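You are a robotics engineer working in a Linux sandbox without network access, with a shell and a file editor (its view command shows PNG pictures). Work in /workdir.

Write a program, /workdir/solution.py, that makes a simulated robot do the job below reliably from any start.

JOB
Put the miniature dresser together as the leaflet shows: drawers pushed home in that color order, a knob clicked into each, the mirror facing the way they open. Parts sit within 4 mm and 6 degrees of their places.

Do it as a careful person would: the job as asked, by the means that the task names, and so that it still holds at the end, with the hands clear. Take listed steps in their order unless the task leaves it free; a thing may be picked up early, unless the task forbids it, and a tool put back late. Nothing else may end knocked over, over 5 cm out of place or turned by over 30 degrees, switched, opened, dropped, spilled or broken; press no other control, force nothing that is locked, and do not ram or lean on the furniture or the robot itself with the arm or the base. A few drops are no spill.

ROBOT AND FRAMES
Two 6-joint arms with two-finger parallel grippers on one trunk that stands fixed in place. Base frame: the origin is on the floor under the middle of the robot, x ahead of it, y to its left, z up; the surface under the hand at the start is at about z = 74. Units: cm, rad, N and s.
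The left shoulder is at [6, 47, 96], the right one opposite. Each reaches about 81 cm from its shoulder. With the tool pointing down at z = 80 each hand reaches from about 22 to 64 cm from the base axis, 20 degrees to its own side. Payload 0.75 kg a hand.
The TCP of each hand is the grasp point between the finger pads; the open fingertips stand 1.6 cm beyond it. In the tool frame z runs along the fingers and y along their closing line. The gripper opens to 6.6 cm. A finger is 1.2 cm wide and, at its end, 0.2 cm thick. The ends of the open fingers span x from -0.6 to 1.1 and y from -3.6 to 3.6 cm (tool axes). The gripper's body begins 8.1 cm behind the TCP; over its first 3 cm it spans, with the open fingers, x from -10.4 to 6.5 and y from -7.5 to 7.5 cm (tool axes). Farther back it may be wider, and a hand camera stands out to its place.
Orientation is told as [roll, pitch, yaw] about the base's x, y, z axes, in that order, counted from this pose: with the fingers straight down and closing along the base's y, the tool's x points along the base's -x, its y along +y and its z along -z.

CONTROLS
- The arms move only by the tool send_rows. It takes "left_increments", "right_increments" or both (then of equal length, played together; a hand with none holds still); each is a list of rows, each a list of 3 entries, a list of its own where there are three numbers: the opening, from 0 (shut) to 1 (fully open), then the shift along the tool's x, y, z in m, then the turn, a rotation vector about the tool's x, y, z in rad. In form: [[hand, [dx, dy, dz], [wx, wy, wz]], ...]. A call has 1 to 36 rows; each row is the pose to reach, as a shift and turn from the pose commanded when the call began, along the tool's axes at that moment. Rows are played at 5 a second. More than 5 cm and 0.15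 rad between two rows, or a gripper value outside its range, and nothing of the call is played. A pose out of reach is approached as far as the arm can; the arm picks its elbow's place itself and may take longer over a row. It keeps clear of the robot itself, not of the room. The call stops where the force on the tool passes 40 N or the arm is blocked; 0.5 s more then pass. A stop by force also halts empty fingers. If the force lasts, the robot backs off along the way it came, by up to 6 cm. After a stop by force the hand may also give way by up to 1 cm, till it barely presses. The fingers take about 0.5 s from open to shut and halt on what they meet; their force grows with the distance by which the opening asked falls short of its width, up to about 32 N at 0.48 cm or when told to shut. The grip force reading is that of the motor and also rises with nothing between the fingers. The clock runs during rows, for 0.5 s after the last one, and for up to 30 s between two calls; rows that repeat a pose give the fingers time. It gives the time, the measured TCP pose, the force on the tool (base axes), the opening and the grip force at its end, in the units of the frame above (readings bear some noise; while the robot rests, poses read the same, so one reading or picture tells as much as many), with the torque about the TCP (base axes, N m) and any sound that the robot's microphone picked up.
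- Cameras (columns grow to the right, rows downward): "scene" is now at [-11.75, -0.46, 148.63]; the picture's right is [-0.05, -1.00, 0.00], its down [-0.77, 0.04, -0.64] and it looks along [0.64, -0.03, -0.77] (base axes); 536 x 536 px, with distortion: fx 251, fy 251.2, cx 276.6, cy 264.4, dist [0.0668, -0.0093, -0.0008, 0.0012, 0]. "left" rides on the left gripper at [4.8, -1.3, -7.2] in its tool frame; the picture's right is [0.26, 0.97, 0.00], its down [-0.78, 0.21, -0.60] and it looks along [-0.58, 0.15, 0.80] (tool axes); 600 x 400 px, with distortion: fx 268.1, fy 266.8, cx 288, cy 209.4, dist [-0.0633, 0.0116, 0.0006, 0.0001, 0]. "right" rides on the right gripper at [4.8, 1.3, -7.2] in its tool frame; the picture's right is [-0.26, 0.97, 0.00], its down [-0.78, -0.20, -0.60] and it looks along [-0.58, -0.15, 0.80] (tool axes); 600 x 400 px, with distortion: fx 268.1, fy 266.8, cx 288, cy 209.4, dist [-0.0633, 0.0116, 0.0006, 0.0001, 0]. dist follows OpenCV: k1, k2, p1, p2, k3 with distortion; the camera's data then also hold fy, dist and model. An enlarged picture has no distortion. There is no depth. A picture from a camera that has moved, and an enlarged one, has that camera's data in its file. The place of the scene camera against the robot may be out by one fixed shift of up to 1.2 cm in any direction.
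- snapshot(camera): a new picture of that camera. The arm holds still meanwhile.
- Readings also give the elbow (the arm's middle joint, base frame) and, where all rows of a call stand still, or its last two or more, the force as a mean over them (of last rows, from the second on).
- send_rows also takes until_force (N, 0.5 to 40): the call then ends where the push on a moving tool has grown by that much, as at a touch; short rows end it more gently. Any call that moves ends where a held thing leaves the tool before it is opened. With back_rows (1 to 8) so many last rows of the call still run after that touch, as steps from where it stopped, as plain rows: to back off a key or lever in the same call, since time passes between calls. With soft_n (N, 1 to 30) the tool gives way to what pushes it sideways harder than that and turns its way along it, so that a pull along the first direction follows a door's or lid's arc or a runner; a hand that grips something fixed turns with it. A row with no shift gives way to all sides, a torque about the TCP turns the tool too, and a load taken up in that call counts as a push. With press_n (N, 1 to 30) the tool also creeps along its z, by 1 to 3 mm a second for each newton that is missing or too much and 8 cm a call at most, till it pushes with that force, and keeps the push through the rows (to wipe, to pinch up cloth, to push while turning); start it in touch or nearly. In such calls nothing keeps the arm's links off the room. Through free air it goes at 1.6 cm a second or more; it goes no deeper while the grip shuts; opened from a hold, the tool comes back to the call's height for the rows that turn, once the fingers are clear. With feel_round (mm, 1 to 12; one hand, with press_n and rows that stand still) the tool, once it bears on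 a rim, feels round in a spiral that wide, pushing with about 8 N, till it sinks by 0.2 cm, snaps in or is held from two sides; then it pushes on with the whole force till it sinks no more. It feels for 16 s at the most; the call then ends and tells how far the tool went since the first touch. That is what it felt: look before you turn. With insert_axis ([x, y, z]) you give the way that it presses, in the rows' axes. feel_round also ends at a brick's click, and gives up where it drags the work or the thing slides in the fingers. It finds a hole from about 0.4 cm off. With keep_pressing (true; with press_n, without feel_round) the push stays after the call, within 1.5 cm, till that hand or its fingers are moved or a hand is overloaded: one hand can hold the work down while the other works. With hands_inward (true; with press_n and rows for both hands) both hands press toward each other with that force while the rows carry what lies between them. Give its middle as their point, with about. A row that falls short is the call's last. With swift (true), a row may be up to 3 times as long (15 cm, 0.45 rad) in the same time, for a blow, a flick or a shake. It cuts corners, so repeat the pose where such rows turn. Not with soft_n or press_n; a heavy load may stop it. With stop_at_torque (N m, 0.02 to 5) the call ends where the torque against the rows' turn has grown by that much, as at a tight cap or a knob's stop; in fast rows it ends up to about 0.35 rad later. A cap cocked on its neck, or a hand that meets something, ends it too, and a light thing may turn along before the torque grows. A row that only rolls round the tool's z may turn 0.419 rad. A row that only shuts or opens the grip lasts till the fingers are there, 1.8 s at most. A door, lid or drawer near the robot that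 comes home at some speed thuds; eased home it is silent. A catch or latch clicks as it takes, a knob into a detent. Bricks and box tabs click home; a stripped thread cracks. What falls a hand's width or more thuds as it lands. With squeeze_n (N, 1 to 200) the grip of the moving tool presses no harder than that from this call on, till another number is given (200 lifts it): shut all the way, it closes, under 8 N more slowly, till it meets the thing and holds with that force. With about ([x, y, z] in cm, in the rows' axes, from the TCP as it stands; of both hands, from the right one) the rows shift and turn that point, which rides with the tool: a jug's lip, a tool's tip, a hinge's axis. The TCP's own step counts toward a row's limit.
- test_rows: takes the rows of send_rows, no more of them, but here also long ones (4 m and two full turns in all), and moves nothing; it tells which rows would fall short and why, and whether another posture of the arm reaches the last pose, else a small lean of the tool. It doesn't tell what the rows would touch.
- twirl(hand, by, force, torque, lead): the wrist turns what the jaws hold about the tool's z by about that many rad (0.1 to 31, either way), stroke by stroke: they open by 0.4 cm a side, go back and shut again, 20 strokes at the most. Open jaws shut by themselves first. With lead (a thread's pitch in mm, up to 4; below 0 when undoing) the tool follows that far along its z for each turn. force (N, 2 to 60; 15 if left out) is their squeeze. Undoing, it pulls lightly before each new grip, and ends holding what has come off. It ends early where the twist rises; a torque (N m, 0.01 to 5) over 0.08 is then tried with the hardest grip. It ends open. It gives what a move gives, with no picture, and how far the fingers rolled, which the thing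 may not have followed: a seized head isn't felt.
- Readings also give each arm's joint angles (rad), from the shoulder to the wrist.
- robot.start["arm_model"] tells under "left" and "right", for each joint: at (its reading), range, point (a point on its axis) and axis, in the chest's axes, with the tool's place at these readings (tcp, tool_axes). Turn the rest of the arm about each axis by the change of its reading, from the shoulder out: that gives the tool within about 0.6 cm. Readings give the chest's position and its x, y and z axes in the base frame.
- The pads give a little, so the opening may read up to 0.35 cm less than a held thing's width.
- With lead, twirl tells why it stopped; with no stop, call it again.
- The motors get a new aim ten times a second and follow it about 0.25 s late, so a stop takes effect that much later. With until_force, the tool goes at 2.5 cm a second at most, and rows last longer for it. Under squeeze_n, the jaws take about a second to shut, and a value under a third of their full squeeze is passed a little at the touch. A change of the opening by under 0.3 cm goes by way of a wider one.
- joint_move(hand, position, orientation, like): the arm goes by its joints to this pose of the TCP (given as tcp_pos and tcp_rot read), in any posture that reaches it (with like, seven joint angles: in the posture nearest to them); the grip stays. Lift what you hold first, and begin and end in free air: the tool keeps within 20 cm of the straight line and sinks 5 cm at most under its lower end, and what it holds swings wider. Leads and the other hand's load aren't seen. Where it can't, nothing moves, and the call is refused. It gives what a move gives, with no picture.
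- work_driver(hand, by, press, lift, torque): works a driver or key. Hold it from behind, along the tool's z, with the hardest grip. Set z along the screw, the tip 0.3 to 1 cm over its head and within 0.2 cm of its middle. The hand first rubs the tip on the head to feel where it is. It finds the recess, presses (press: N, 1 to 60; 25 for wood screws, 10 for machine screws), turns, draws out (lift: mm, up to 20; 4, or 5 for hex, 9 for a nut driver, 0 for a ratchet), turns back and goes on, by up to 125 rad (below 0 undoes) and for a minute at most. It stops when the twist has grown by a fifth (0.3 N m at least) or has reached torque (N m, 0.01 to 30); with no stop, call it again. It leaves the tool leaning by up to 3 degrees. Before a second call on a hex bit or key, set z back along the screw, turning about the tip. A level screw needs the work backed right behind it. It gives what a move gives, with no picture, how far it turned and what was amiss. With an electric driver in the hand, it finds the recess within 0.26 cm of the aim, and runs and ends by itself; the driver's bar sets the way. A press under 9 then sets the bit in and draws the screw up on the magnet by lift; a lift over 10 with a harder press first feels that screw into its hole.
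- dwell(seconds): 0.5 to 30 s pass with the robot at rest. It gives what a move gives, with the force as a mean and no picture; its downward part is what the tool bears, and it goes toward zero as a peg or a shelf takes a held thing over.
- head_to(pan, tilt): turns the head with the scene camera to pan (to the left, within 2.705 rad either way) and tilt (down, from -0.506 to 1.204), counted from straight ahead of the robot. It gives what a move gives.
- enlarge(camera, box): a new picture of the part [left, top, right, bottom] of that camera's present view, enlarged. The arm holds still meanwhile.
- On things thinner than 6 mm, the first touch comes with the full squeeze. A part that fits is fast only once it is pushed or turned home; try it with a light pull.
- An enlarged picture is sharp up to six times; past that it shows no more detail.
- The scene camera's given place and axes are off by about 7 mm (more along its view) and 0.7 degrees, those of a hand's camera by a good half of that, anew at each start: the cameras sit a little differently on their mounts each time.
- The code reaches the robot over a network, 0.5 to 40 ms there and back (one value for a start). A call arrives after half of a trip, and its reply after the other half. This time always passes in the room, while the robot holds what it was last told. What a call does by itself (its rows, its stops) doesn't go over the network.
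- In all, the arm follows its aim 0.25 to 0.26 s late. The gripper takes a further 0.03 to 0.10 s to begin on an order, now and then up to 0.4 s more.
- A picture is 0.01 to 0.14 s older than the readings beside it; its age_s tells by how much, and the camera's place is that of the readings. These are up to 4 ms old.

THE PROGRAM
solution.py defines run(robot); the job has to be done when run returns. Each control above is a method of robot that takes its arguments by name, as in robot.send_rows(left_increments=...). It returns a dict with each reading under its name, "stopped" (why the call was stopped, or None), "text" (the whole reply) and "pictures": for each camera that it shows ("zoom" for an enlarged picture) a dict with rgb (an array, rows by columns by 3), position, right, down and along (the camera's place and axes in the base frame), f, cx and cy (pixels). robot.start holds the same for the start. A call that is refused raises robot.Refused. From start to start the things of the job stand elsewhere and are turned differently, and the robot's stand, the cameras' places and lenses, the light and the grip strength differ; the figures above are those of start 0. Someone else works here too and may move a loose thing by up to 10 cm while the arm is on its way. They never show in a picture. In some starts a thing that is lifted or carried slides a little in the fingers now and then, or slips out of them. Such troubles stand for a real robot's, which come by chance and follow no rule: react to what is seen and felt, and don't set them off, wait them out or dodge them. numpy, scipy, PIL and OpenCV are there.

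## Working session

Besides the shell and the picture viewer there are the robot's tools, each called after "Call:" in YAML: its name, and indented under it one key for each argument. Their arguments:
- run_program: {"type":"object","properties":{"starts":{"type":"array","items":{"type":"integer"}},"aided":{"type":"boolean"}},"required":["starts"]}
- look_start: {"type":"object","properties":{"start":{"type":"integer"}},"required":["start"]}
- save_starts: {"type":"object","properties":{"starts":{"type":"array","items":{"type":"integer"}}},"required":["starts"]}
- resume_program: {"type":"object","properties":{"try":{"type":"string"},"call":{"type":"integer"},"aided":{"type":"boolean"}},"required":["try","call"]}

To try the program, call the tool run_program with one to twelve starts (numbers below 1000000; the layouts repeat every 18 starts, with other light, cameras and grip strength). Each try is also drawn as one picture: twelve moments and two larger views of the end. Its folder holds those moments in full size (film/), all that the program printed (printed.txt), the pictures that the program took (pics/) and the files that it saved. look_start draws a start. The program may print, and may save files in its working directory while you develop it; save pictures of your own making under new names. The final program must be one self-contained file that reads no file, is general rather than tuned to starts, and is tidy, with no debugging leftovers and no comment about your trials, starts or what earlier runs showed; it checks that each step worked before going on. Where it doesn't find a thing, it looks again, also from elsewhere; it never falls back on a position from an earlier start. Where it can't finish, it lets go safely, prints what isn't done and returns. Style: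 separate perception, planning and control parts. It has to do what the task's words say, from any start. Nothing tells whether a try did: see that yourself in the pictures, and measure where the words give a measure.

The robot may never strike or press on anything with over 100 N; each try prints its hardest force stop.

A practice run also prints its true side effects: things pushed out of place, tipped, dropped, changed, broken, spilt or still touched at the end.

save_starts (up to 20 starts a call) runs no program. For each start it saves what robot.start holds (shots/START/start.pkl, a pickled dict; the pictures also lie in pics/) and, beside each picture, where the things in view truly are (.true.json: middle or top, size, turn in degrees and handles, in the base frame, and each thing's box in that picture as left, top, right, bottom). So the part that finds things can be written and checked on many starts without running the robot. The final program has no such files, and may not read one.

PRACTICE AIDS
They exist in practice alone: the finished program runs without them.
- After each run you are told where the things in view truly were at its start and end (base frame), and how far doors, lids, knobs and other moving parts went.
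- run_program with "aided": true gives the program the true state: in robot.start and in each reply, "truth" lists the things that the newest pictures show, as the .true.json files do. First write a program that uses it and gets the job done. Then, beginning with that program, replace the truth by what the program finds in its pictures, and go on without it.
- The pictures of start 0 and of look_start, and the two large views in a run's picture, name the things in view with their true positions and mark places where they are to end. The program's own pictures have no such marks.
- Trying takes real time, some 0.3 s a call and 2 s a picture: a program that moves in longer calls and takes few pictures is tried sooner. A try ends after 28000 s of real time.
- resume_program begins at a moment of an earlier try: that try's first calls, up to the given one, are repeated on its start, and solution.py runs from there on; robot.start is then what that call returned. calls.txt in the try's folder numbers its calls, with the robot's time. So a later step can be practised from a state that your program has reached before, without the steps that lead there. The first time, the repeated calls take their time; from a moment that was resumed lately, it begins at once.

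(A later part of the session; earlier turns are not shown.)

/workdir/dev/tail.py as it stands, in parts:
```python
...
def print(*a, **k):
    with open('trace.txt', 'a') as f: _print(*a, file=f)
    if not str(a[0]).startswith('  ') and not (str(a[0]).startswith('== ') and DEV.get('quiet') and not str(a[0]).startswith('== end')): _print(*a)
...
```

```bash
cd /workdir && python -c "
import cv2,numpy as np
a=[cv2.imread('runs/019_start1/pics/%s.png'%n) for n in ('319_zoom','322_zoom')]
print([i.shape for i in a])
a=[cv2.resize(np.clip((i/255.)**0.6*255,0,255).astype(np.uint8),None,fx=1.7,fy=1.7,interpolation=cv2.INTER_CUBIC) for i in a]
cv2.imwrite('v/a.png',np.hstack(a))
"; cat src/c_vision.py
```

```text
[(536, 536, 3), (536, 536, 3)]


# ======================================================================================
# Perception: fitting shapes to pictures
# ======================================================================================

class Frame:
    """A node in the tree of poses. It may carry a shape, and may be uncertain."""

    def __init__(self, local, parent=None, shape=None, name=None):
        self.local, self.parent, self.shape = np.array(local, float), parent, shape
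        self.name = name or (shape.name if shape else "")

    @property
    def world(self):
        return self.local if self.parent is None else self.parent.world @ self.local

    def put(self, world):
        self.local = trued(world if self.parent is None else inverse(self.parent.world) @ world)

    def attach(self, parent):
        world = self.world
        self.parent = parent
        self.put(world)

    def under(self, other):
        return self is other or (self.parent is not None and self.parent.under(other))

    @property
    def middle(self):
        return apply(self.world, self.shape.centre) if self.shape else self.world[:3, 3]


class Obstacles:
    """The boxes of some bodies, for measuring distances (which are cut off at FAR)."""

    FAR = 8.0

    def __init__(self, bodies):
        worlds = np.array([body.world for body in bodies for _ in body.shape.boxes]).reshape(-1, 4, 4)
        boxes = np.array([box for body in bodies for box in body.shape.boxes]).reshape(-1, 2, 3)
        self.axes, self.halves = worlds[:, :3, :3], (boxes[:, 1] - boxes[:, 0]) / 2
        self.centres = worlds[:, :3, 3] + np.einsum("bij,bj->bi", self.axes, boxes.mean(1))
        self.spans = np.einsum("bij,bj->bi", np.abs(self.axes), self.halves) + self.FAR

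    def distance(self, points):
        flat = points.reshape(-1, 3)
        nearest, low, high = np.full(len(flat), self.FAR), flat.min(0), flat.max(0)
        for k in np.flatnonzero(((self.centres + self.spans > low) & (self.centres - self.spans < high)).all(1)):
            x, y, z = np.abs(self.axes[k].T @ (flat - self.centres[k]).T) - self.halves[k][:, None]
            outside = np.sqrt(np.maximum(x, 0) ** 2 + np.maximum(y, 0) ** 2 + np.maximum(z, 0) ** 2)
            nearest = np.minimum(nearest, outside + np.minimum(np.maximum(np.maximum(x, y), z), 0))
        return nearest.reshape(points.shape[:-1])


class Freedom:
    """How far a frame may be off: standard deviations along and about given axes (cm, degrees), or a covariance."""

    def __init__(self, node, shifts=0.0, turns=0.0, axes=None, pivot=None, covariance=None):
        self.node, self.prior = node, node.local.copy()
        axes = np.eye(3) if axes is None else axes[:3, :3]
        self.basis = inverse(node.world) @ pose(axes, node.middle if pivot is None else pivot)
        if covariance is None:
            self.root = np.diag(np.r_[np.broadcast_to(shifts, 3), np.radians(np.broadcast_to(turns, 3))])
        else:
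            self.root = np.linalg.cholesky(covariance)
        self.value = np.zeros(6)

    def set(self, value):
        self.value = value
        step = self.root @ value
        self.node.local = trued(self.prior @ self.basis @ pose(turn(step[3:]), step[:3]) @ inverse(self.basis))

    def motion(self, points):
        """How points riding on the frame move with each of the six values: (n, 6, 3)."""
        here = self.node.world @ self.basis
        axes = (here[:3, :3] @ turn(-self.root[3:] @ self.value)).T
        out = np.empty((len(points), 6, 3))
        out[:, :3] = axes
        out[:, 3:] = np.cross(axes[None], (points - here[:3, 3])[:, None])
        return self.root.T @ out


class View:
    """A picture without distortion, and the camera frame that it was taken from."""

    def __init__(self, picture, camera, palette=None):
        self.camera, self.palette = camera, palette
        self.f, self.centre = float(picture["f"]), np.array([picture["cx"], picture["cy"]], float) - 0.5
        rgb = np.asarray(picture["rgb"])
        self.size = np.array(rgb.shape[1::-1])
        if picture.get("dist") is not None:
            lens = np.array([[self.f, 0, self.centre[0]], [0, picture.get("fy", self.f), self.centre[1]], [0, 0, 1]])
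            ideal = lens.copy()
            ideal[1, 1] = self.f
            maps = cv2.initUndistortRectifyMap(lens, np.asarray(picture["dist"], float), None, ideal, rgb.shape[1::-1], cv2.CV_32FC1)
            rgb = cv2.remap(rgb, *maps, cv2.INTER_LINEAR, borderMode=cv2.BORDER_REPLICATE)
        self.image = cv2.GaussianBlur(rgb.astype(np.float32), (0, 0), 0.7)
        self.maps = {}

    def project(self, points):
        local = apply(inverse(self.camera.world), points)
        depth = np.maximum(local[..., 2], 0.5)
        return local[..., :2] / depth[..., None] * self.f + self.centre, local[..., 2]

    def rays(self, pixels):
        pixels = np.atleast_2d(pixels)
        return unit(np.c_[(pixels - self.centre) / self.f, np.ones(len(pixels))]) @ self.camera.world[:3, :3].T

    def on_level(self, pixels, height):
        eye, rays = self.camera.world[:3, 3], self.rays(pixels)
        return eye + rays * ((height - eye[2]) / np.minimum(rays[:, 2], -1e-3))[:, None]

    def inside(self, pixels, margin=3):
        return ((pixels > margin) & (pixels < self.size - 1 - margin)).all(-1)

    def sample(self, pixels):
        flat = np.asarray(pixels, np.float32).reshape(len(pixels), -1, 2)
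        out = cv2.remap(self.image, flat, None, cv2.INTER_LINEAR, borderMode=cv2.BORDER_REPLICATE)
        return out.reshape(np.shape(pixels)[:-1] + (3,))

    def small(self, stride):
        if stride not in self.maps:
            width, height = self.size // stride
            self.maps[stride] = cv2.resize(self.image[:height * stride, :width * stride], (width, height), interpolation=cv2.INTER_AREA)
        return self.maps[stride]

    def edge_map(self, stride, bearing):
        """Coarse map of the edges whose normal points along one of eight bearings."""
        if (stride, "edge", 0) not in self.maps:
            image = self.small(stride)
            level = cv2.blur(image.mean(2), (3, 3))[..., None] + 12
            layers = np.dstack([image / 1.0, unit(image + 6).astype(np.float32)])
            gain = np.dstack([1 / level] * 3 + [np.full_like(level, 2.0)] * 3)
            gx, gy = (np.dstack([cv2.Sobel(layers[..., k:k + 3], cv2.CV_32F, a, b) for k in (0, 3)]) * gain / 4 for a, b in ((1, 0), (0, 1)))
            xx, yy, xy = (gx * gx).sum(2), (gy * gy).sum(2), (gx * gy).sum(2)
            size = np.sqrt(xx + yy)
            strength = size ** 2 / (size ** 2 + 0.25 ** 2)
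            for k in range(8):
                angle = k * np.pi / 4
                aligned = ((xx - yy) * math.cos(angle) + 2 * xy * math.sin(angle)) / (xx + yy + 1e-9)
                self.maps[stride, "edge", k] = cv2.GaussianBlur(strength * np.maximum(aligned, 0) ** 2, (0, 0), 0.7)
        return self.maps[stride, "edge", bearing]

    def material_map(self, stride, material):
        if (stride, material) not in self.maps:
            self.maps[stride, material] = self.palette.likeness(self.small(stride), material).astype(np.float32)
        return self.maps[stride, material]


def cast(eye, rays, bodies):
    """First hit of each ray: distance, index of the body (-1 for none), material and surface normal."""
    count = len(rays)
    distance, owner = np.full(count, 1e4), np.full(count, -1)
    material, normal = np.zeros(count, int), np.zeros((count, 3))

    def near(start, ways, centre, radius):
        to_centre = centre - start
        along = ways @ to_centre
        return np.flatnonzero((to_centre @ to_centre - along * along < radius * radius) & (along > -radius))

    for index, body in enumerate(bodies):
        world, shape = body.world, body.shape
        chosen = near(eye, rays, apply(world, shape.centre), shape.radius)
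        if not len(chosen):
            continue
        start, ways = (eye - world[:3, 3]) @ world[:3, :3], rays[chosen] @ world[:3, :3]
        for piece in shape.pieces:
            some = near(start, ways, piece.centre, piece.radius)
            if not len(some):
                continue
            slope = ways[some] @ piece.normals.T
            crossing = (piece.offsets - piece.normals @ start) / np.where(slope == 0, 1e-12, slope)
            entries = np.where(slope < 0, crossing, -1e9)
            face, entry = entries.argmax(1), entries.max(1)
            hit = (entry < np.where(slope >= 0, crossing, 1e9).min(1)) & (entry > 0) & (entry < distance[chosen[some]])
            ids = chosen[some[hit]]
            distance[ids], owner[ids], material[ids] = entry[hit], index, piece.material
            normal[ids] = piece.normals[face[hit]] @ world[:3, :3].T
    return distance, owner, material, normal


def lit(colours):
    """How much can be told from pixels of these colours: little where they are nearly black."""
    return np.clip((colours.max(-1) - 12) / 16, 0.2, 1)


class Outline:
    """The edges of one body that a view should show, as short strokes with the materials on their sides."""

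    def __init__(self, view, body, scenery, budget=220, margin=4):
        self.view, self.body = view, body
        world, eye = body.world, view.camera.world[:3, 3]
        start, end, normal_a, normal_b, smooth = body.shape.edges
        to_eye = apply(inverse(world), eye) - start
        front_a, front_b = (to_eye * normal_a).sum(1) > 0, (to_eye * normal_b).sum(1) > 0
        ids = np.flatnonzero(np.where(smooth, front_a != front_b, front_a | front_b))
        (a, depth_a), (b, depth_b) = view.project(apply(world, start[ids])), view.project(apply(world, end[ids]))
        length = np.minimum(np.linalg.norm(b - a, axis=1), 2000) * (np.minimum(depth_a, depth_b) > 1)
        spacing = float(np.clip(length.sum() / (3 * budget), 7, 22))
        counts = np.where(length > 1, np.ceil(length / spacing), 0).astype(int)
        edge = np.repeat(np.arange(len(ids)), counts)
        share = (np.arange(len(edge)) - np.repeat(np.cumsum(counts) - counts, counts) + 0.5) / counts[edge]
        self.edge, self.share = ids[edge], share
        self.points = start[self.edge] + share[:, None] * (end - start)[self.edge]
        self.pixels = view.project(apply(world, self.points))[0]
        self.across = unit((b - a)[edge][:, ::-1] * (1, -1))
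        self.length = (length / np.maximum(counts, 1))[edge]
        self.weight = np.minimum(self.length / 8, 1)
        self.sides = np.zeros((len(edge), 2), int)
        self.own = np.zeros((len(edge), 2), bool)
        self.keep(view.inside(self.pixels, margin))
        if len(self.edge):
            self.sort_out([body] + [other for other in scenery if other is not body], eye)

    def keep(self, mask):
        for name in ("edge", "share", "points", "pixels", "across", "length", "weight", "sides", "own"):
            setattr(self, name, getattr(self, name)[mask])

    def sort_out(self, bodies, eye):
        """Drop hidden strokes and those with the same surface on both sides."""
        count = len(self.edge)
        pixels = np.vstack([self.pixels, self.pixels - 1.5 * self.across, self.pixels + 1.5 * self.across])
        rays = self.view.rays(pixels)
        distance, owner, material, normal = (np.reshape(v, (3, count) + v.shape[1:]) for v in cast(eye, rays, bodies))
        spots = eye + rays.reshape(3, count, 3) * distance[..., None]
        reach = np.linalg.norm(apply(self.body.world, self.points) - eye, axis=1)
        step = np.abs(((spots[2] - spots[1]) * normal[1]).sum(1))
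        contrast = np.select([material[1] != material[2], (normal[1] * normal[2]).sum(1) < 0.88, step > 0.2], [1.0, 0.6, 0.4], 0.0)
        self.weight, self.sides, self.own = self.weight * contrast, material[1:].T, owner[1:].T == 0
        robot_sides = int(self.body.shape.paints == (ROBOT,))
        self.keep((distance[0] > reach - 0.06) & self.own.any(1) & (contrast > 0) & ((self.sides == ROBOT).sum(1) == robot_sides))

    def measure(self, reach):
        """Find the edges in the picture within reach (pixels) across each stroke."""
        steps = np.arange(-reach - 4, reach + 5)
        along = self.across[:, ::-1] * (1, -1) * np.minimum(self.length, 14)[:, None]
        grid = (self.pixels[:, None, None] + along[:, None, None] * np.linspace(-0.4, 0.4, 5)[None, :, None, None]
                + self.across[:, None, None] * steps[None, None, :, None])
        profile = self.view.sample(grid).mean(1)
        slope = profile[:, 2:] - profile[:, :-2]
        size = np.linalg.norm(slope, axis=2)
        left, middle, right = size[:, 2:-4], size[:, 3:-3], size[:, 4:-2]
        before, after = profile[:, 2:-6], profile[:, 6:-2]
        level = (before + after).mean(2) / 2 + 12
        self.lit = lit(profile[:, reach:reach + 9].max(1))
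        tint = np.linalg.norm(unit(before + 6) - unit(after + 6), axis=2)
        contrast = middle / level + 1.5 * tint
        strength = np.where((middle >= left) & (middle > right) & (middle > 1.5), contrast / (contrast + 0.15), 0)
        if self.view.palette is not None:
            for side, colours in enumerate((before, after)):
                likeness = self.view.palette.likeness(colours, self.sides[:, side, None], 2.5)
                floor = np.where(self.own[:, side], 0.15, 0.5)[:, None]
                strength = strength * (floor + (1 - floor) * likeness)
        best = np.argsort(-strength, axis=1)[:, :max(3, min(10, reach // 2))]
        rows = np.arange(len(best))[:, None]
        bend = np.minimum((left - 2 * middle + right)[rows, best], -1e-6)
        self.found = best - reach + np.clip(0.5 * (left - right)[rows, best] / bend, -0.5, 0.5)
        self.strength = strength[rows, best]

    def flow(self, freedoms):
        """Pixel motion of each stroke with each value of the freedoms: (n, 6 per freedom, 2)."""
        points, camera = apply(self.body.world, self.points), self.view.camera.world
        local = apply(inverse(camera), points)
        out = np.zeros((len(points), 6 * len(freedoms), 2))
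        for k, freedom in enumerate(freedoms):
            sign = int(self.body.under(freedom.node)) - int(self.view.camera.under(freedom.node))
            if sign:
                motion = freedom.motion(points) @ camera[:3, :3] * sign
                out[:, 6 * k:6 * k + 6] = (motion[..., :2] - motion[..., 2:] * (local[:, :2] / local[:, 2:])[:, None]) \
                    * (self.view.f / local[:, 2])[:, None, None]
        return out


def sweep(outlines, reach, stride, count=1):
    """The best pixel shifts, within reach, of outlines in one view: a list of (score, shift)."""
    view, span = outlines[0].view, int(reach / stride) + 1
    total, weight_sum = np.zeros((2 * span + 1, 2 * span + 1), np.float32), 0.0
    padded = {}

    def window(key, pixel):
        if key not in padded:
            layer = view.edge_map(stride, key[1]) if isinstance(key, tuple) else view.material_map(stride, key)
            padded[key] = np.pad(layer, span + 8, constant_values=0.2)
        column, row = (np.floor((pixel + 0.5) / stride).astype(int) + 8)
        return padded[key][row:row + 2 * span + 1, column:column + 2 * span + 1]

    for o in outlines:
        bearings = np.rint(np.arctan2(o.across[:, 1], o.across[:, 0]) * 8 / np.pi).astype(int) % 8
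        for pixel, across, weight, sides, own, bearing in zip(o.pixels, o.across, o.weight, o.sides, o.own, bearings):
            layer = window(("edge", bearing), pixel)
            if view.palette is not None:
                for material, mine, way in zip(sides, own, (-1, 1)):
                    offset = across * way * (1 + 0.8 * stride)
                    if mine and material != HOLE:
                        layer = layer + 0.5 * window(material, pixel + offset) / own.sum()
                        if sides[0] != sides[1]:
                            layer = layer - 0.3 * window(material, pixel - offset) / own.sum()
            total += weight * layer
            weight_sum += weight
    total /= weight_sum
    rows, columns = np.nonzero(total == cv2.dilate(total, np.ones((5, 5), np.uint8)))
    shifts = (np.c_[columns, rows] - span) * stride
    scores = total[rows, columns] - 0.06 * (shifts ** 2).sum(1) / reach ** 2
    return [(float(scores[k]), shifts[k]) for k in np.argsort(-scores)[:count]]


class Fit:
    """Moves the free frames till the outlines of the given bodies lie on the edges in the views."""

    def __init__(self, views, bodies, freedoms, scenery):
        self.views, self.bodies, self.freedoms, self.scenery = views, bodies, freedoms, scenery
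        self.outlines, self.covariance = [], np.eye(6 * len(freedoms))

    @property
    def values(self):
        return np.concatenate([freedom.value for freedom in self.freedoms])

    def set(self, values):
        for freedom, value in zip(self.freedoms, values.reshape(-1, 6)):
            freedom.set(value)

    def linearise(self, reach, redraw=True):
        if redraw:
            outlines = (Outline(view, body, self.scenery) for view in self.views for body in self.bodies)
            self.outlines = [outline for outline in outlines if len(outline.edge) > 3]
        for outline in self.outlines:
            outline.pixels = outline.view.project(apply(outline.body.world, outline.points))[0]
            outline.measure(reach)
        if not self.outlines:
            return False
        self.slopes = np.vstack([np.einsum("ndk,nk->nd", o.flow(self.freedoms), o.across) for o in self.outlines])
        self.found, self.strength, self.weight = (np.concatenate([getattr(o, name) for o in self.outlines])
                                                  for name in ("found", "strength", "weight"))
        return True

    def support(self, steps, blur):
        """How well each edge found suits its stroke after each of these steps: (steps, strokes, edges)."""
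        miss = self.found - (steps @ self.slopes.T)[..., None]
        return self.strength * np.exp(-0.5 * np.minimum((miss / blur) ** 2, 50)), miss

    def climb(self, steps, blurs):
        """Expectation and maximisation from each starting step, with ever sharper matching."""
        start = self.values
        for blur in blurs:
            support, miss = self.support(steps, blur)
            support = support ** 2
            total = support.sum(2)
            pull = (support * miss).sum(2) / (total + 1e-9)
            weight = 0.3 * self.weight * total / (total + 0.04) / blur ** 2
            information = np.einsum("hn,ni,nj->hij", weight, self.slopes, self.slopes, optimize=True) + np.eye(len(start))
            steps = steps + np.linalg.solve(information, ((weight * pull) @ self.slopes - start - steps)[..., None])[..., 0]
        scores = self.support(steps, blurs[-1])[0].max(2) @ self.weight - 0.5 * ((start + steps) ** 2).sum(1)
        best = scores.argmax()
        self.covariance, self.score = np.linalg.inv(information[best]), scores[best]
        return steps[best]

    def search(self, reach, random, tries=1500):
        """One round that tries many steps of up to about reach pixels."""
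        if not self.linearise(reach):
            return
        grip = (self.slopes.T * self.weight) @ self.slopes / self.weight.sum()
        spread = np.linalg.inv(np.eye(len(grip)) + grip * (4.0 / reach) ** 2)
        steps = random.standard_normal((tries, len(grip))) @ np.linalg.cholesky(spread).T * random.uniform(0.2, 1.3, (tries, 1))
        blur, grid = max(1.5, reach / 7), np.arange(-reach - 1, reach + 2)
        table = (self.strength[:, None] * np.exp(-0.5 * ((self.found[:, None] - grid[:, None]) / blur) ** 2)).max(2)
        table[:, [0, -1]] = 0
        cells = np.clip(np.rint(steps @ self.slopes.T).astype(int) + reach + 1, 0, len(grid) - 1)
        scores = table[np.arange(len(table)), cells] @ self.weight - 0.5 * ((self.values + steps) ** 2).sum(1)
        starts = np.vstack([0 * steps[:1], steps[np.argsort(-scores)[:9]]])
        self.set(self.values + self.climb(starts, np.geomspace(blur * 1.3, 1.1, 7)))

    def polish(self, redraw=True):
        if self.linearise(4, redraw):
            self.set(self.values + self.climb(np.zeros((1, 6 * len(self.freedoms))), (1.5, 1.2, 1.0, 0.8, 0.8)))
        return self

    def slide(self, outlines, pixel_shift):
        """Take the likeliest step that moves these outlines by so many pixels."""
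        flow = np.concatenate([o.flow(self.freedoms) for o in outlines])
        grip = np.einsum("nik,njk->ij", flow, flow) / len(flow) / 4
        pull = flow.mean(0) @ pixel_shift / 4
        self.set(self.values + np.linalg.solve(grip + np.eye(len(grip)), pull))

    def locate(self, view, reach, stride=3, count=3, reaches=(14, 7)):
        """Sweep one view for the bodies, fit from each likely place and keep the best fit."""
        outlines = [o for o in (Outline(view, body, self.scenery, 120) for body in self.bodies) if len(o.edge) > 3]
        start, best = self.values, None
        peaks = sweep(outlines, reach, stride, count) if outlines else []
        for score, pixel_shift in peaks:
            if score > 0.75 * peaks[0][0]:
                self.set(start)
                self.slide(outlines, pixel_shift)
                quality = self.run(reaches).match()[0] - 0.003 * (self.values ** 2).sum()
                if best is None or quality > best[0]:
                    best = (quality, self.values, self.outlines, self.covariance)
        if best is not None:
            self.set(best[1])
            self.outlines, self.covariance = best[2:]
        return self

    def solve(self):
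        """Fit with as wide a search as the freedoms call for."""
        if self.linearise(4):
            spread = np.percentile(np.linalg.norm(self.slopes, axis=1), 75)
            reach = int(np.clip(2.5 * spread, 5, 26))
            if spread > 12:
                self.locate(self.views[0], 3 * spread, int(np.clip(spread / 5, 3, 8)), 4, (26, 12, 6))
            else:
                self.run((reach, reach // 2) if reach > 9 else (reach,))
        return self

    def restart(self, count, reaches):
        """Fit from several starting points that the freedoms allow, and keep the best fit."""
        random, results = np.random.default_rng(0), []
        for k in range(count):
            self.set(random.standard_normal(len(self.values)) * (k > 0))
            results.append((self.run(reaches).match()[0] - 0.003 * (self.values ** 2).sum(), self.values))
        self.set(max(results, key=lambda result: result[0])[1])
        return self.run(())

    def run(self, reaches=(16, 8)):
        random = np.random.default_rng(0)
        for reach in reaches:
            self.search(reach, random)
        return self.polish()

    def match(self, body=None, view=None):
        """The share of the expected edges that are seen in place, and how many strokes were looked for."""
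        seen = total = 0.0
        for o in self.outlines:
            if body in (None, o.body) and view in (None, o.view):
                miss = o.found - ((o.view.project(apply(o.body.world, o.points))[0] - o.pixels) * o.across).sum(1)[:, None]
                seen += (np.minimum(o.strength / 0.5, 1) * np.exp(-0.5 * (miss / 1.2) ** 2)).max(1) @ (o.weight * o.lit)
                total += o.weight @ o.lit
        return seen / max(total, 1e-6), total
```

View /workdir/v/a.png

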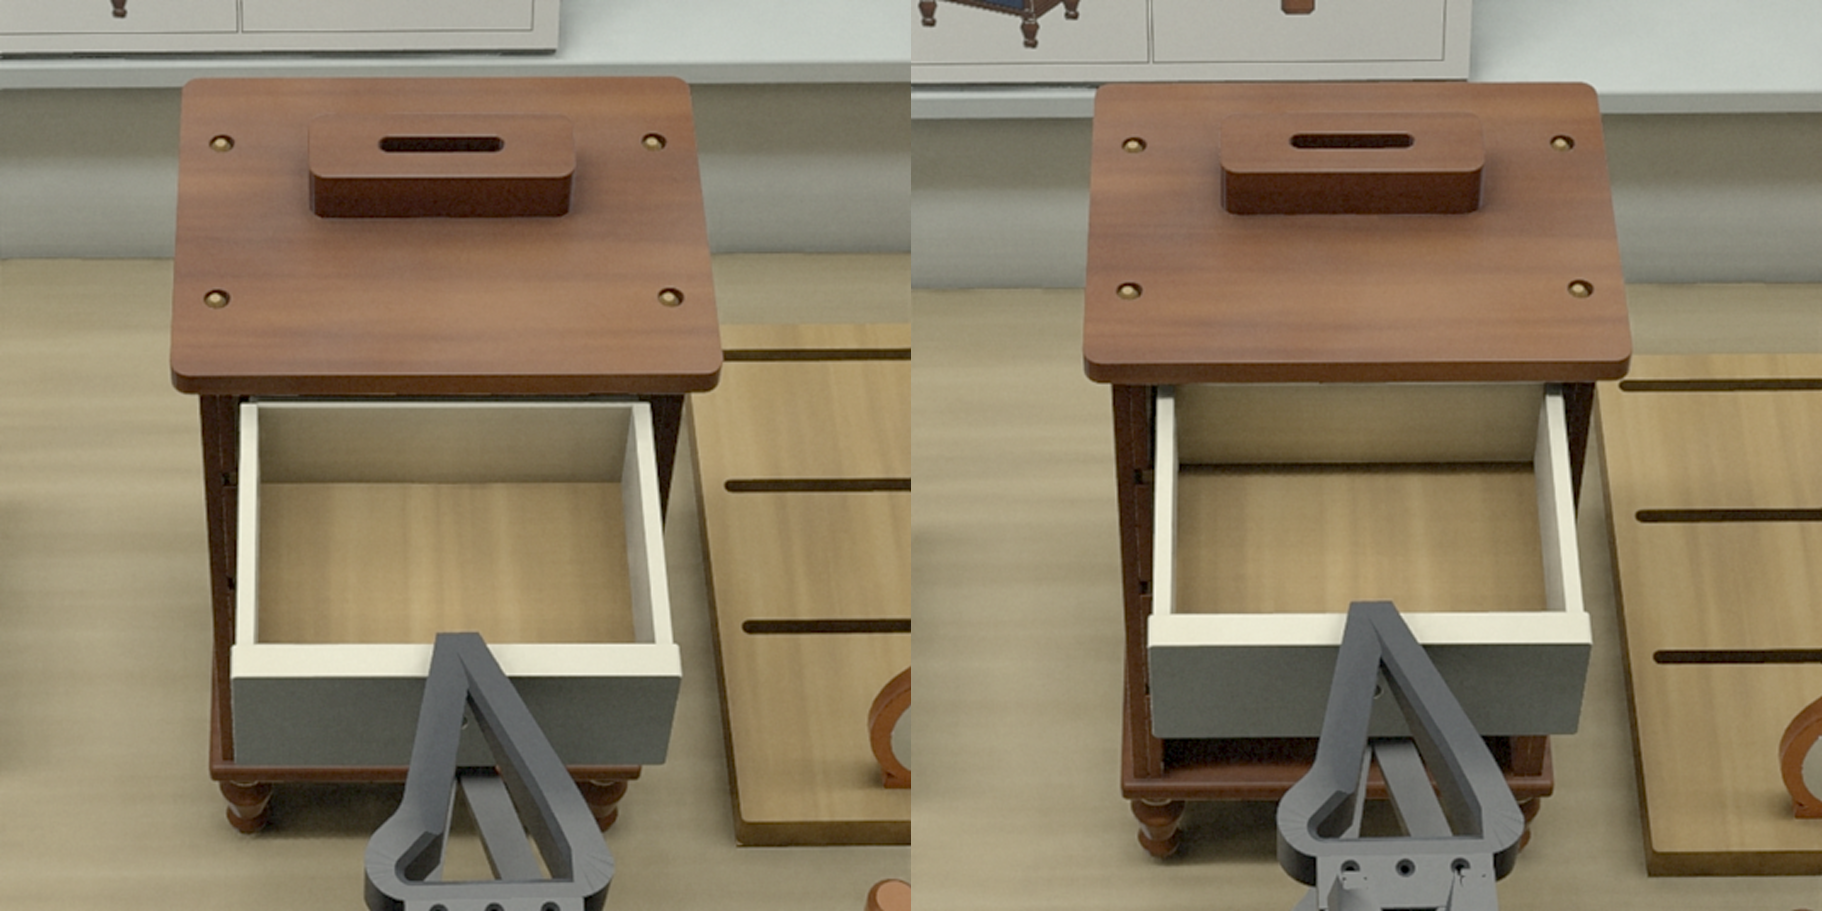

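```bash
cd /workdir && cat src/d_finding.py
```

```text
# ======================================================================================
# Perception: colours, and finding the parts
# ======================================================================================

class Palette:
    """Tells how much a colour looks like a material, with the bench top as the white balance."""

    BENCH_RGB = np.array([170.0, 152.0, 105.0])
    # For each material: (log brightness, log red/green, log green/blue) from dark to bright, and the two spreads.
    TONES = {
        BENCH: ([(4.3, 0.14, 0.42), (4.9, 0.11, 0.35), (5.15, 0.10, 0.33)], (0.025, 0.04)),
        MAHOGANY: ([(2.6, 0.7, 0.4), (3.4, 0.62, 0.59), (4.0, 0.48, 0.44), (4.55, 0.38, 0.3)], (0.06, 0.11)),
        OAK: ([(3.1, 0.4, 0.72), (4.0, 0.34, 0.79), (4.8, 0.22, 0.54), (5.1, 0.19, 0.5)], (0.035, 0.07)),
        COPPER: ([(2.4, 0.36, 0.1), (2.8, 0.72, 0.32), (3.2, 0.82, 0.64), (3.5, 0.71, 0.84), (3.9, 0.62, 0.77), (4.45, 0.47, 0.53),
                  (5.2, 0.39, 0.44)], (0.05, 0.11)),
        CREAM: ([(3.6, 0.05, 0.16), (4.2, 0.07, 0.26), (5.4, 0.03, 0.21), (5.7, 0.02, 0.16)], (0.025, 0.04)),
        GREEN: ([(3.3, -0.26, 0.46), (4.3, -0.22, 0.42), (5.4, -0.2, 0.27)], (0.035, 0.06)),
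        TEAL: ([(2.7, -0.75, 0.1), (3.8, -1.0, 0.14), (5.0, -0.82, 0.05)], (0.14, 0.06)),
        BLUE: ([(2.5, -0.2, -0.3), (3.4, -0.44, -0.39), (4.8, -0.45, -0.36)], (0.06, 0.06)),
        ROBOT: ([(2.3, 0.0, 0.07), (4.3, 0.0, 0.07)], (0.07, 0.1)),
        HOLE: ([(2.2, 0.4, 0.15), (3.9, 0.2, 0.3)], (0.5, 0.5)),
        GLASS: ([(4.3, 0.08, 0.32), (5.2, 0.0, 0.18)], (0.06, 0.1)),
        STEEL: ([(2.7, 0.05, 0.4), (5.3, 0.15, 0.4)], (0.2, 0.3)),
        UNKNOWN: ([(2.0, 0.0, 0.0), (6.0, 0.0, 0.0)], (9.0, 9.0)),
    }
    LEVELS = np.arange(2.0, 6.0, 0.05)

    def __init__(self, bench_rgb):
        self.gain = (self.BENCH_RGB / bench_rgb).astype(np.float32)
        self.table = np.zeros((len(self.TONES), len(self.LEVELS), 5), np.float32)
        for material, (knots, spreads) in self.TONES.items():
            levels, reds, greens = np.array(knots).T
            grain = 1.5 / np.exp(self.LEVELS)
            beyond = (self.LEVELS - np.clip(self.LEVELS, levels[0], levels[-1])) / 0.15
            self.table[material] = np.c_[np.interp(self.LEVELS, levels, reds), np.interp(self.LEVELS, levels, greens),
                                         np.hypot(spreads[0], grain), np.hypot(spreads[1], grain), beyond ** 2]

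    def likeness(self, colours, material, tolerance=1.0):
        logs = np.log(colours * self.gain + 8)
        level = np.clip((logs.mean(-1) - self.LEVELS[0]) / 0.05, 0, len(self.LEVELS) - 1).astype(int)
        red, green, red_spread, green_spread, beyond = np.moveaxis(self.table[material, level], -1, 0)
        miss = ((logs[..., 0] - logs[..., 1] - red) / red_spread) ** 2 + ((logs[..., 1] - logs[..., 2] - green) / green_spread) ** 2
        clipped = colours.max(-1) > 246
        miss = np.where(clipped, miss / 6, miss) + np.where(clipped & (material == CREAM), 0, beyond)
        return np.exp(-0.25 * np.maximum(miss / tolerance ** 2 - 2, 0))

    @classmethod
    def of_bench(cls, colours):
        """The palette for a set of colours of which the bench top makes up the largest part."""
        logs = np.log(colours + 8) @ np.array([[1, -1, 0], [0, 1, -1], [0.1, 0.1, 0.1]]).T
        logs, colours = (values[(logs[:, 0] > -0.05) & (logs[:, 1] > 0.1)] for values in (logs, colours))
        if len(logs) < 40:
            return None
        near = np.linalg.norm(logs[::len(logs) // 200 + 1, None] - logs, axis=2) < 0.06
        return cls(np.median(colours[near[near.sum(1).argmax()]], 0))


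def pixel_grid(low, high, step):
    return np.stack(np.meshgrid(np.arange(low[0], high[0], step), np.arange(low[1], high[1], step)), -1).astype(float)


def stitch(pictures):
    """One wide picture from enlarged pictures of the same camera."""
    f = pictures[0]["f"]
    corners = np.array([(np.array([(0, 0), p["rgb"].shape[1::-1]]) - (p["cx"], p["cy"])) * f / p["f"] for p in pictures])
    low, high = np.ceil([corners[:, 0, 0].min(), corners[:, 0, 1].max()]), np.floor([corners[:, 1, 0].max(), corners[:, 1, 1].min()])
    width, height = (high - low).astype(int)
    nearest = np.abs(np.arange(width)[:, None] + low[0] - corners[:, :, 0].mean(1)).argmin(1)
    rgb = np.zeros((height, width, 3), np.uint8)
    for k, p in enumerate(pictures):
        scale = p["f"] / f
        warp = np.c_[np.eye(2) * scale, (low + 0.5) * scale + (p["cx"] - 0.5, p["cy"] - 0.5)]
        tile = cv2.warpAffine(np.asarray(p["rgb"]), warp, (width, height), flags=cv2.INTER_CUBIC | cv2.WARP_INVERSE_MAP, borderMode=cv2.BORDER_REPLICATE)
        rgb[:, nearest == k] = tile[:, nearest == k]
    return {"rgb": rgb, "f": f, "cx": -low[0], "cy": -low[1]}


def resting(shape, up, yaw, spot, level=TABLE):
    """The pose of a shape that rests with its own direction `up` upward and its middle over the spot."""
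    rotation = turn(Z * yaw) @ frame(up, X if abs(up[0]) < 0.5 else Y)[:3, :3].T
    middle = rotation @ shape.centre
    return pose(rotation, (spot[0] - middle[0], spot[1] - middle[1], level - (shape.hull @ rotation[2]).min()))


def holder_places(holder):
    return [holder.world @ shift(x, y, HOLDER_HEIGHT) for x, y in HOLDER_HOLES]


def sliding(node, shifts, yaw, slack=0.02):
    """The freedom of a thing that rests on the bench."""
    return Freedom(node, (shifts, shifts, slack), (5 * slack, 5 * slack, yaw))


def rocking(node, shifts, yaw):
    """The freedom of a thing that is being touched. The standing carcass may lean; it is set upright to begin with."""
    world = node.world
    if node.shape is not CARCASS or world[2, 2] < 0.9:
        return sliding(node, shifts, yaw)
    node.put(resting(CARCASS, Z, heading(world[:, 0]), world[:2, 3]))
    return Freedom(node, (shifts, shifts, 0.04), (0.6, 0.6, yaw), pivot=node.world[:3, 3])


def coverage(view, body, scenery):
    """How well the colours suit a body's visible faces, and what share of the body is in sight."""
    pixels, depths = view.project(apply(body.world, body.shape.hull))
    if depths.min() < 1:
        pixels = np.array([(0, 0), view.size])
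    low, high = pixels.min(0), pixels.max(0)
    grid = pixel_grid(low, high, max(1.0, math.sqrt(np.prod(high - low) / 500))).reshape(-1, 2)
    eye, rays = view.camera.world[:3, 3], view.rays(grid)
    distance, owner, material, _ = cast(eye, rays, [body])
    whole = (owner == 0).sum()
    shown = np.flatnonzero((owner == 0) & view.inside(grid))
    shown = shown[cast(eye, rays[shown], [other for other in scenery if other is not body])[0] > distance[shown] - 0.05]
    if len(shown) < 8:
        return 0.0, 0.0
    colours = view.sample(grid[shown, None])[:, 0]
    return float(np.average(view.palette.likeness(colours, material[shown], 1.4), weights=lit(colours))), len(shown) / whole


def quality(fit, *bodies):
    """From 0 to 1: how well edges and colours bear fitted bodies out, in the views that show enough of them."""
    scores, weights = [], []
    for view, body in itertools.product(fit.views, bodies):
        (edges, strokes), (colours, shown) = fit.match(body, view), coverage(view, body, fit.scenery)
        if strokes > 2.5 and shown > 0.12:
            scores.append(edges * (0.45 + 0.55 * colours))
            weights.append(strokes * shown)
    return float(np.average(scores, weights=weights)) if scores else None


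class Search:
    """Looks in one view for parts whose place is not known, among the things that are."""

    FAIR, SURE = 0.62, 0.72

    def __init__(self, view, scenery):
        self.view, self.scenery = view, scenery

    def seeds(self, shape, count, near=None, reach=None):
        """Pixels with much of a shape's colour that no known thing accounts for, on the bench or near a point."""
        view, stride = self.view, 3
        grid = pixel_grid((0, 0), view.size // stride, 1) * stride + (stride - 1) / 2
        evidence = np.max([view.material_map(stride, paint) for paint in shape.paints], 0)
        evidence = evidence * (1 - view.material_map(stride, BENCH) * (view.small(stride).max(2) < 246))
        spots = view.on_level(grid.reshape(-1, 2), TABLE + min(shape.radius / 2, 7))
        allowed = (spots[:, 0] > 14) & (spots[:, 0] < 70) & (np.abs(spots[:, 1]) < 62)
        if near is not None:
            allowed &= np.linalg.norm(spots[:, :2] - near[:2], axis=1) < reach + shape.radius
        evidence = evidence * (allowed.reshape(evidence.shape) & (evidence > 0.2))
        ids, eye = np.flatnonzero(evidence), view.camera.world[:3, 3]
        expected = cast(eye, view.rays(grid.reshape(-1, 2)[ids]), self.scenery)[2]
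        suits = view.palette.likeness(view.small(stride).reshape(-1, 3)[ids], expected, 1.4)
        evidence.flat[ids] *= np.where(np.isin(expected, (UNKNOWN, BENCH)), 1, 1 - suits)
        if not evidence.any():
            return
        size = shape.radius * view.f / np.median(np.linalg.norm(spots[evidence.ravel() > 0] - eye, axis=1)) / stride
        density = cv2.GaussianBlur(evidence, (0, 0), 0.45 * size)
        if shape.radius < 3:
            density -= cv2.GaussianBlur(evidence, (0, 0), 1.6 * size)
        for _ in range(count):
            row, column = np.unravel_index(density.argmax(), density.shape)
            if density[row, column] < 0.04:
                return
            yield grid[row, column]
            cv2.circle(density, (int(column), int(row)), int(0.9 * size) + 1, 0, -1)

    def levels(self, shape, seed):
        """The heights that a shape seen at this pixel may rest on."""
        eye = self.view.camera.world[:3, 3]
        rays = self.view.rays(seed + pixel_grid((-1, -1), (2, 2), 1).reshape(-1, 2) * 0.4 * shape.radius * self.view.f / (eye[2] - TABLE))
        distance, owner, material, normal = cast(eye, rays, self.scenery)
        heights = np.round(eye[2] + rays[:, 2] * distance, 1)[(normal[:, 2] > 0.95) & ~np.isin(material, (ROBOT, UNKNOWN, BENCH))]
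        return sorted({TABLE, *(height for height in heights if (np.abs(heights - height) < 0.2).sum() > 4)})

    def poses(self, shape, seed, stances):
        """Every resting pose that puts the shape's middle on this pixel, and a knob's places in the holder."""
        for (up, period), level in itertools.product(stances, self.levels(shape, seed)):
            height = apply(resting(shape, up, 0, (0, 0), level), shape.centre)[2]
            spot = self.view.on_level(seed, height)[0]
            for yaw in range(0, max(period, 1), 15 if shape.radius > 3 else 30):
                yield resting(shape, up, math.radians(yaw), spot, level)
        for holder in (body for body in self.scenery if shape is KNOB and body.shape is HOLDER):
            for place in holder_places(holder):
                if norm(self.view.on_level(seed, place[2, 3] + 1)[0] - place[:3, 3]) < 2.5:
                    yield place

    def plausible(self, part):
        """A factor for a fitted pose: lower where it overlaps another thing, higher in a hole of the holder."""
        others = [body for body in self.scenery if body.shape.pieces[0].material != ROBOT]
        for holder in (body for body in others if part.shape is KNOB and body.shape is HOLDER):
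            if part.world[2, 2] > 0.9 and min(norm(place[:3, 3] - part.world[:3, 3]) for place in holder_places(holder)) < 0.3:
                return 1.1
        depth = Obstacles(others).distance(apply(part.world, np.vstack([part.shape.hull, part.shape.centre]))).min()
        return 1.0 if depth > -0.3 else 0.8

    def best(self, part, poses, riders=(), fits=6, extra=()):
        """Sweep the view from each pose, fit the likeliest ones, leave the part at the best and give its quality."""
        view, bodies, trials = self.view, [part, *riders], []
        scenery = self.scenery + bodies
        for candidate in poses:
            part.put(candidate)
            size = part.shape.radius * view.f / norm(part.middle - view.camera.world[:3, 3])
            outlines = [o for o in (Outline(view, body, scenery, 70) for body in bodies) if len(o.edge) > 3]
            for score, step in sweep(outlines, 0.6 * size + 4, int(np.clip(size / 20, 1, 4)), 2) if outlines else ():
                pixel = view.project(part.middle)[0] + step
                trials.append((score, shift(*(view.on_level(pixel, part.middle[2])[0] - part.middle)) @ candidate, size))
        best = (0.0, part.world)
        for _, candidate, size in sorted(trials, key=lambda trial: -trial[0])[:fits]:
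            part.put(candidate)
            reach = int(np.clip(size / 7, 4, 18))
            fit = Fit([view], bodies, [sliding(part, 0.12 * part.shape.radius, 9), *extra], scenery).run((reach, max(4, reach // 2)))
            score = np.mean([quality(fit, body) or 0.0 for body in bodies]) * self.plausible(part)
            best = max(best, (score, part.world), key=lambda entry: entry[0])
            fit.set(0 * fit.values)
        part.put(best[1])
        return best[0]

    def find(self, part, near=None, reach=None, unusual=False, tries=4):
        """Put the part where the view shows it best; the quality of that, or 0 if it is not to be seen."""
        shape, best = part.shape, (0.0, part.world)
        stances = shape.stances if unusual else shape.stances[:shape.usual]
        for seed in self.seeds(shape, tries, near, reach):
            score = self.best(part, self.poses(shape, seed, stances), fits=5 + len(stances))
            best = max(best, (score, part.world), key=lambda entry: entry[0])
            if score > self.SURE:
                break
        part.put(best[1])
        return best[0]


CLUTTER_HEIGHT = 7.5


class Scene:
    """What is known of the things on the bench. Only the things listed in `known` have a place."""

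    CELLS = np.stack(np.meshgrid(np.arange(12.5, 68), np.arange(-59.5, 60), indexing="ij"), -1)

    def __init__(self):
        self.bench, self.sill, self.rack, self.holder, self.carcass, self.top, self.mirror = (
            Frame(shift(z=TABLE), None, shape) for shape in (WORKTOP, SILL, RACK, HOLDER, CARCASS, TOP, MIRROR))
        self.shelves = [Frame(np.eye(4), None, SHELF) for _ in GROOVES]
        self.drawers = [Frame(np.eye(4), None, shape) for shape in DRAWERS]
        self.knobs = [Frame(np.eye(4), None, KNOB) for _ in DRAWERS]
        self.parts = [*self.drawers, self.carcass, self.top, self.holder, *self.shelves, self.mirror, *self.knobs]
        self.known = [self.bench]
        self.bare, self.cluttered = np.zeros((2, *self.CELLS.shape[:2]), bool)
        self.clutter = []

    def loose(self):
        """The known things that neither a hand nor the carcass holds."""
        return [part for part in self.parts if part in self.known and part.parent is None]

    def solids(self):
        """All that a hand has to keep off."""
        return self.known + self.clutter + [Frame(LEAFLETS_ON_SILL, self.sill, LEAFLETS)] * (self.sill in self.known)

    def family(self, part):
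        return [body for body in self.known if body.under(part)]

    def anchors(self):
        return [body for body in self.known if body not in (self.bench, self.sill)]

    def forget(self, part):
        """The part is not where it was thought to be. What was fitted into it is kept with it."""
        part.attach(None)
        self.known = [body for body in self.known if not body.under(part)]

    def remember(self, part):
        self.known += [body for body in self.parts if body.under(part) and body not in self.known]

    def find_rack(self, view, robot):
        """The rack with the shelves and the mirror in it; it also gives a first measure of the camera's place."""
        upright = spin(Z, -np.pi / 2)
        riders = [self.mirror, *self.shelves]
        for rider, x in zip(riders, RACK_SLOTS):
            rider.parent = self.rack
            rider.local = shift(x, 0, 0.25) @ upright if rider is self.mirror else shift(x, 0, 0.2 + DEPTH / 2) @ upright @ spin(X, -np.pi / 2)
        search = Search(view, self.known + robot)
        for yaws, seed in itertools.product(((0,), range(0, 360, 15)), list(search.seeds(RACK, 5))):
            poses = [resting(RACK, Z, math.radians(yaw), view.on_level(seed, TABLE + 3)[0]) for yaw in yaws]
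            if search.best(self.rack, poses, riders, 4, [Freedom(view.camera, 1, 0.7)]) > Search.FAIR:
                self.known += [self.rack, *riders, self.sill]
                self.adjust(view, robot, (14, 7))
                return True
        return False

    def adjust(self, view, robot, reaches=()):
        """Fit the scene camera's place and all resting things together."""
        bodies = self.anchors()
        freedoms = [Freedom(view.camera, 1, 0.7)] + [sliding(body, 1, 2) for body in bodies if body.parent is None]
        Fit([view], bodies, freedoms, self.known + robot).run(reaches).polish()
        self.sill.put(shift(self.rack.middle[0] + SILL_BEHIND_RACK, self.rack.middle[1], TABLE))

    def check(self, view, robot):
        """Follow the loose parts that have shifted a little, and forget those that the view shows to be gone."""
        for part in self.loose():
            scenery, bodies = self.known + robot, self.family(part)
            if coverage(view, part, [body for body in scenery if not body.under(part)])[1] < 0.3:
                continue
            fit = Fit([view], bodies, [sliding(part, 0.3, 2, 0.03)], scenery).solve()
            score = quality(fit, *bodies)
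            if score is None or score < Search.FAIR - 0.1:
                fit.set(0 * fit.values)
                if score is not None:
                    self.forget(part)

    def search(self, view, robot, parts=None, unusual=False):
        """Look for the missing parts; those in front first, as they hide the others."""
        for needed in (Search.SURE, Search.FAIR):
            hopeless = set()
            for part in parts or self.parts:
                if part not in self.known and part.parent is None and part.shape not in hopeless:
                    before = part.world
                    if Search(view, self.known + robot).find(part, unusual=unusual) > needed:
                        self.remember(part)
                    else:
                        part.put(before)
                        hopeless.add(part.shape)

    def map_bench(self, view, robot):
        """Note where the bench is bare or bears a part that can be taken away, and where other things lie on it."""
        points, grid = np.insert(self.CELLS, 2, TABLE, -1), self.bare.shape
        pixels, eye = view.project(points)[0], view.camera.world[:3, 3]
        open_bench = (cast(eye, unit(points - eye).reshape(-1, 3), self.known + robot)[2] == BENCH).reshape(grid)
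        shown = cv2.erode((open_bench & view.inside(pixels)).astype(np.uint8), np.ones((3, 3))).astype(bool)
        colours = view.sample(pixels)
        wooden = view.palette.likeness(colours, BENCH, 2.5) > 0.4
        logs, counted = np.log(colours + 8), (shown & wooden).astype(np.float32)[..., None]
        miss = logs - cv2.blur(logs * counted, (15, 15)) / (cv2.blur(counted, (15, 15))[..., None] + 1e-6)
        plain = wooden & (np.abs(miss[..., 0] - miss[..., 2]) < 0.13) & (np.abs(miss.mean(-1)) < 0.2)
        covered = Obstacles([part for part in self.loose() if part is not self.holder]).distance(points + 0.5 * Z) < 2.5
        self.bare |= (shown & wooden) | covered
        front, right = ((self.bare.mean(axis) > 0.3).argmax() + 3 for axis in (1, 0))
        on_bench = (self.CELLS >= self.CELLS[front, right]).all(-1) & (points[..., 0] < self.sill.world[0, 3] - 2)
        self.cluttered = np.where(shown, ~plain & on_bench, self.cluttered) & ~covered
        self.clutter = []
        patches = cv2.morphologyEx(self.cluttered.astype(np.uint8), cv2.MORPH_CLOSE, np.ones((3, 3), np.uint8))
        for column, row, columns, rows, area in cv2.connectedComponentsWithStats(patches)[2][1:]:
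            if area > max(5, rows * columns / 5) and min(rows, columns) > 2:
                patch = block((0, rows), (0, columns), (0, min(CLUTTER_HEIGHT, max(rows, columns))), UNKNOWN)
                self.clutter.append(Frame(shift(*self.CELLS[row, column] - 0.5, TABLE), None, Shape("clutter", [patch])))

    def room_at(self, points):
        """How far these points are, in plan, from anything that is not known to be bare bench."""
        room = cv2.distanceTransform(np.pad(self.bare & (Obstacles(self.clutter).distance(np.insert(self.CELLS, 2, TABLE, -1)) > 0), 1).astype(np.uint8), cv2.DIST_L2, 5) - 0.5
        cells = np.clip(np.rint(points[..., :2] - self.CELLS[0, 0]).astype(int) + 1, 0, np.array(room.shape) - 1)
        return room[cells[..., 0], cells[..., 1]]
```

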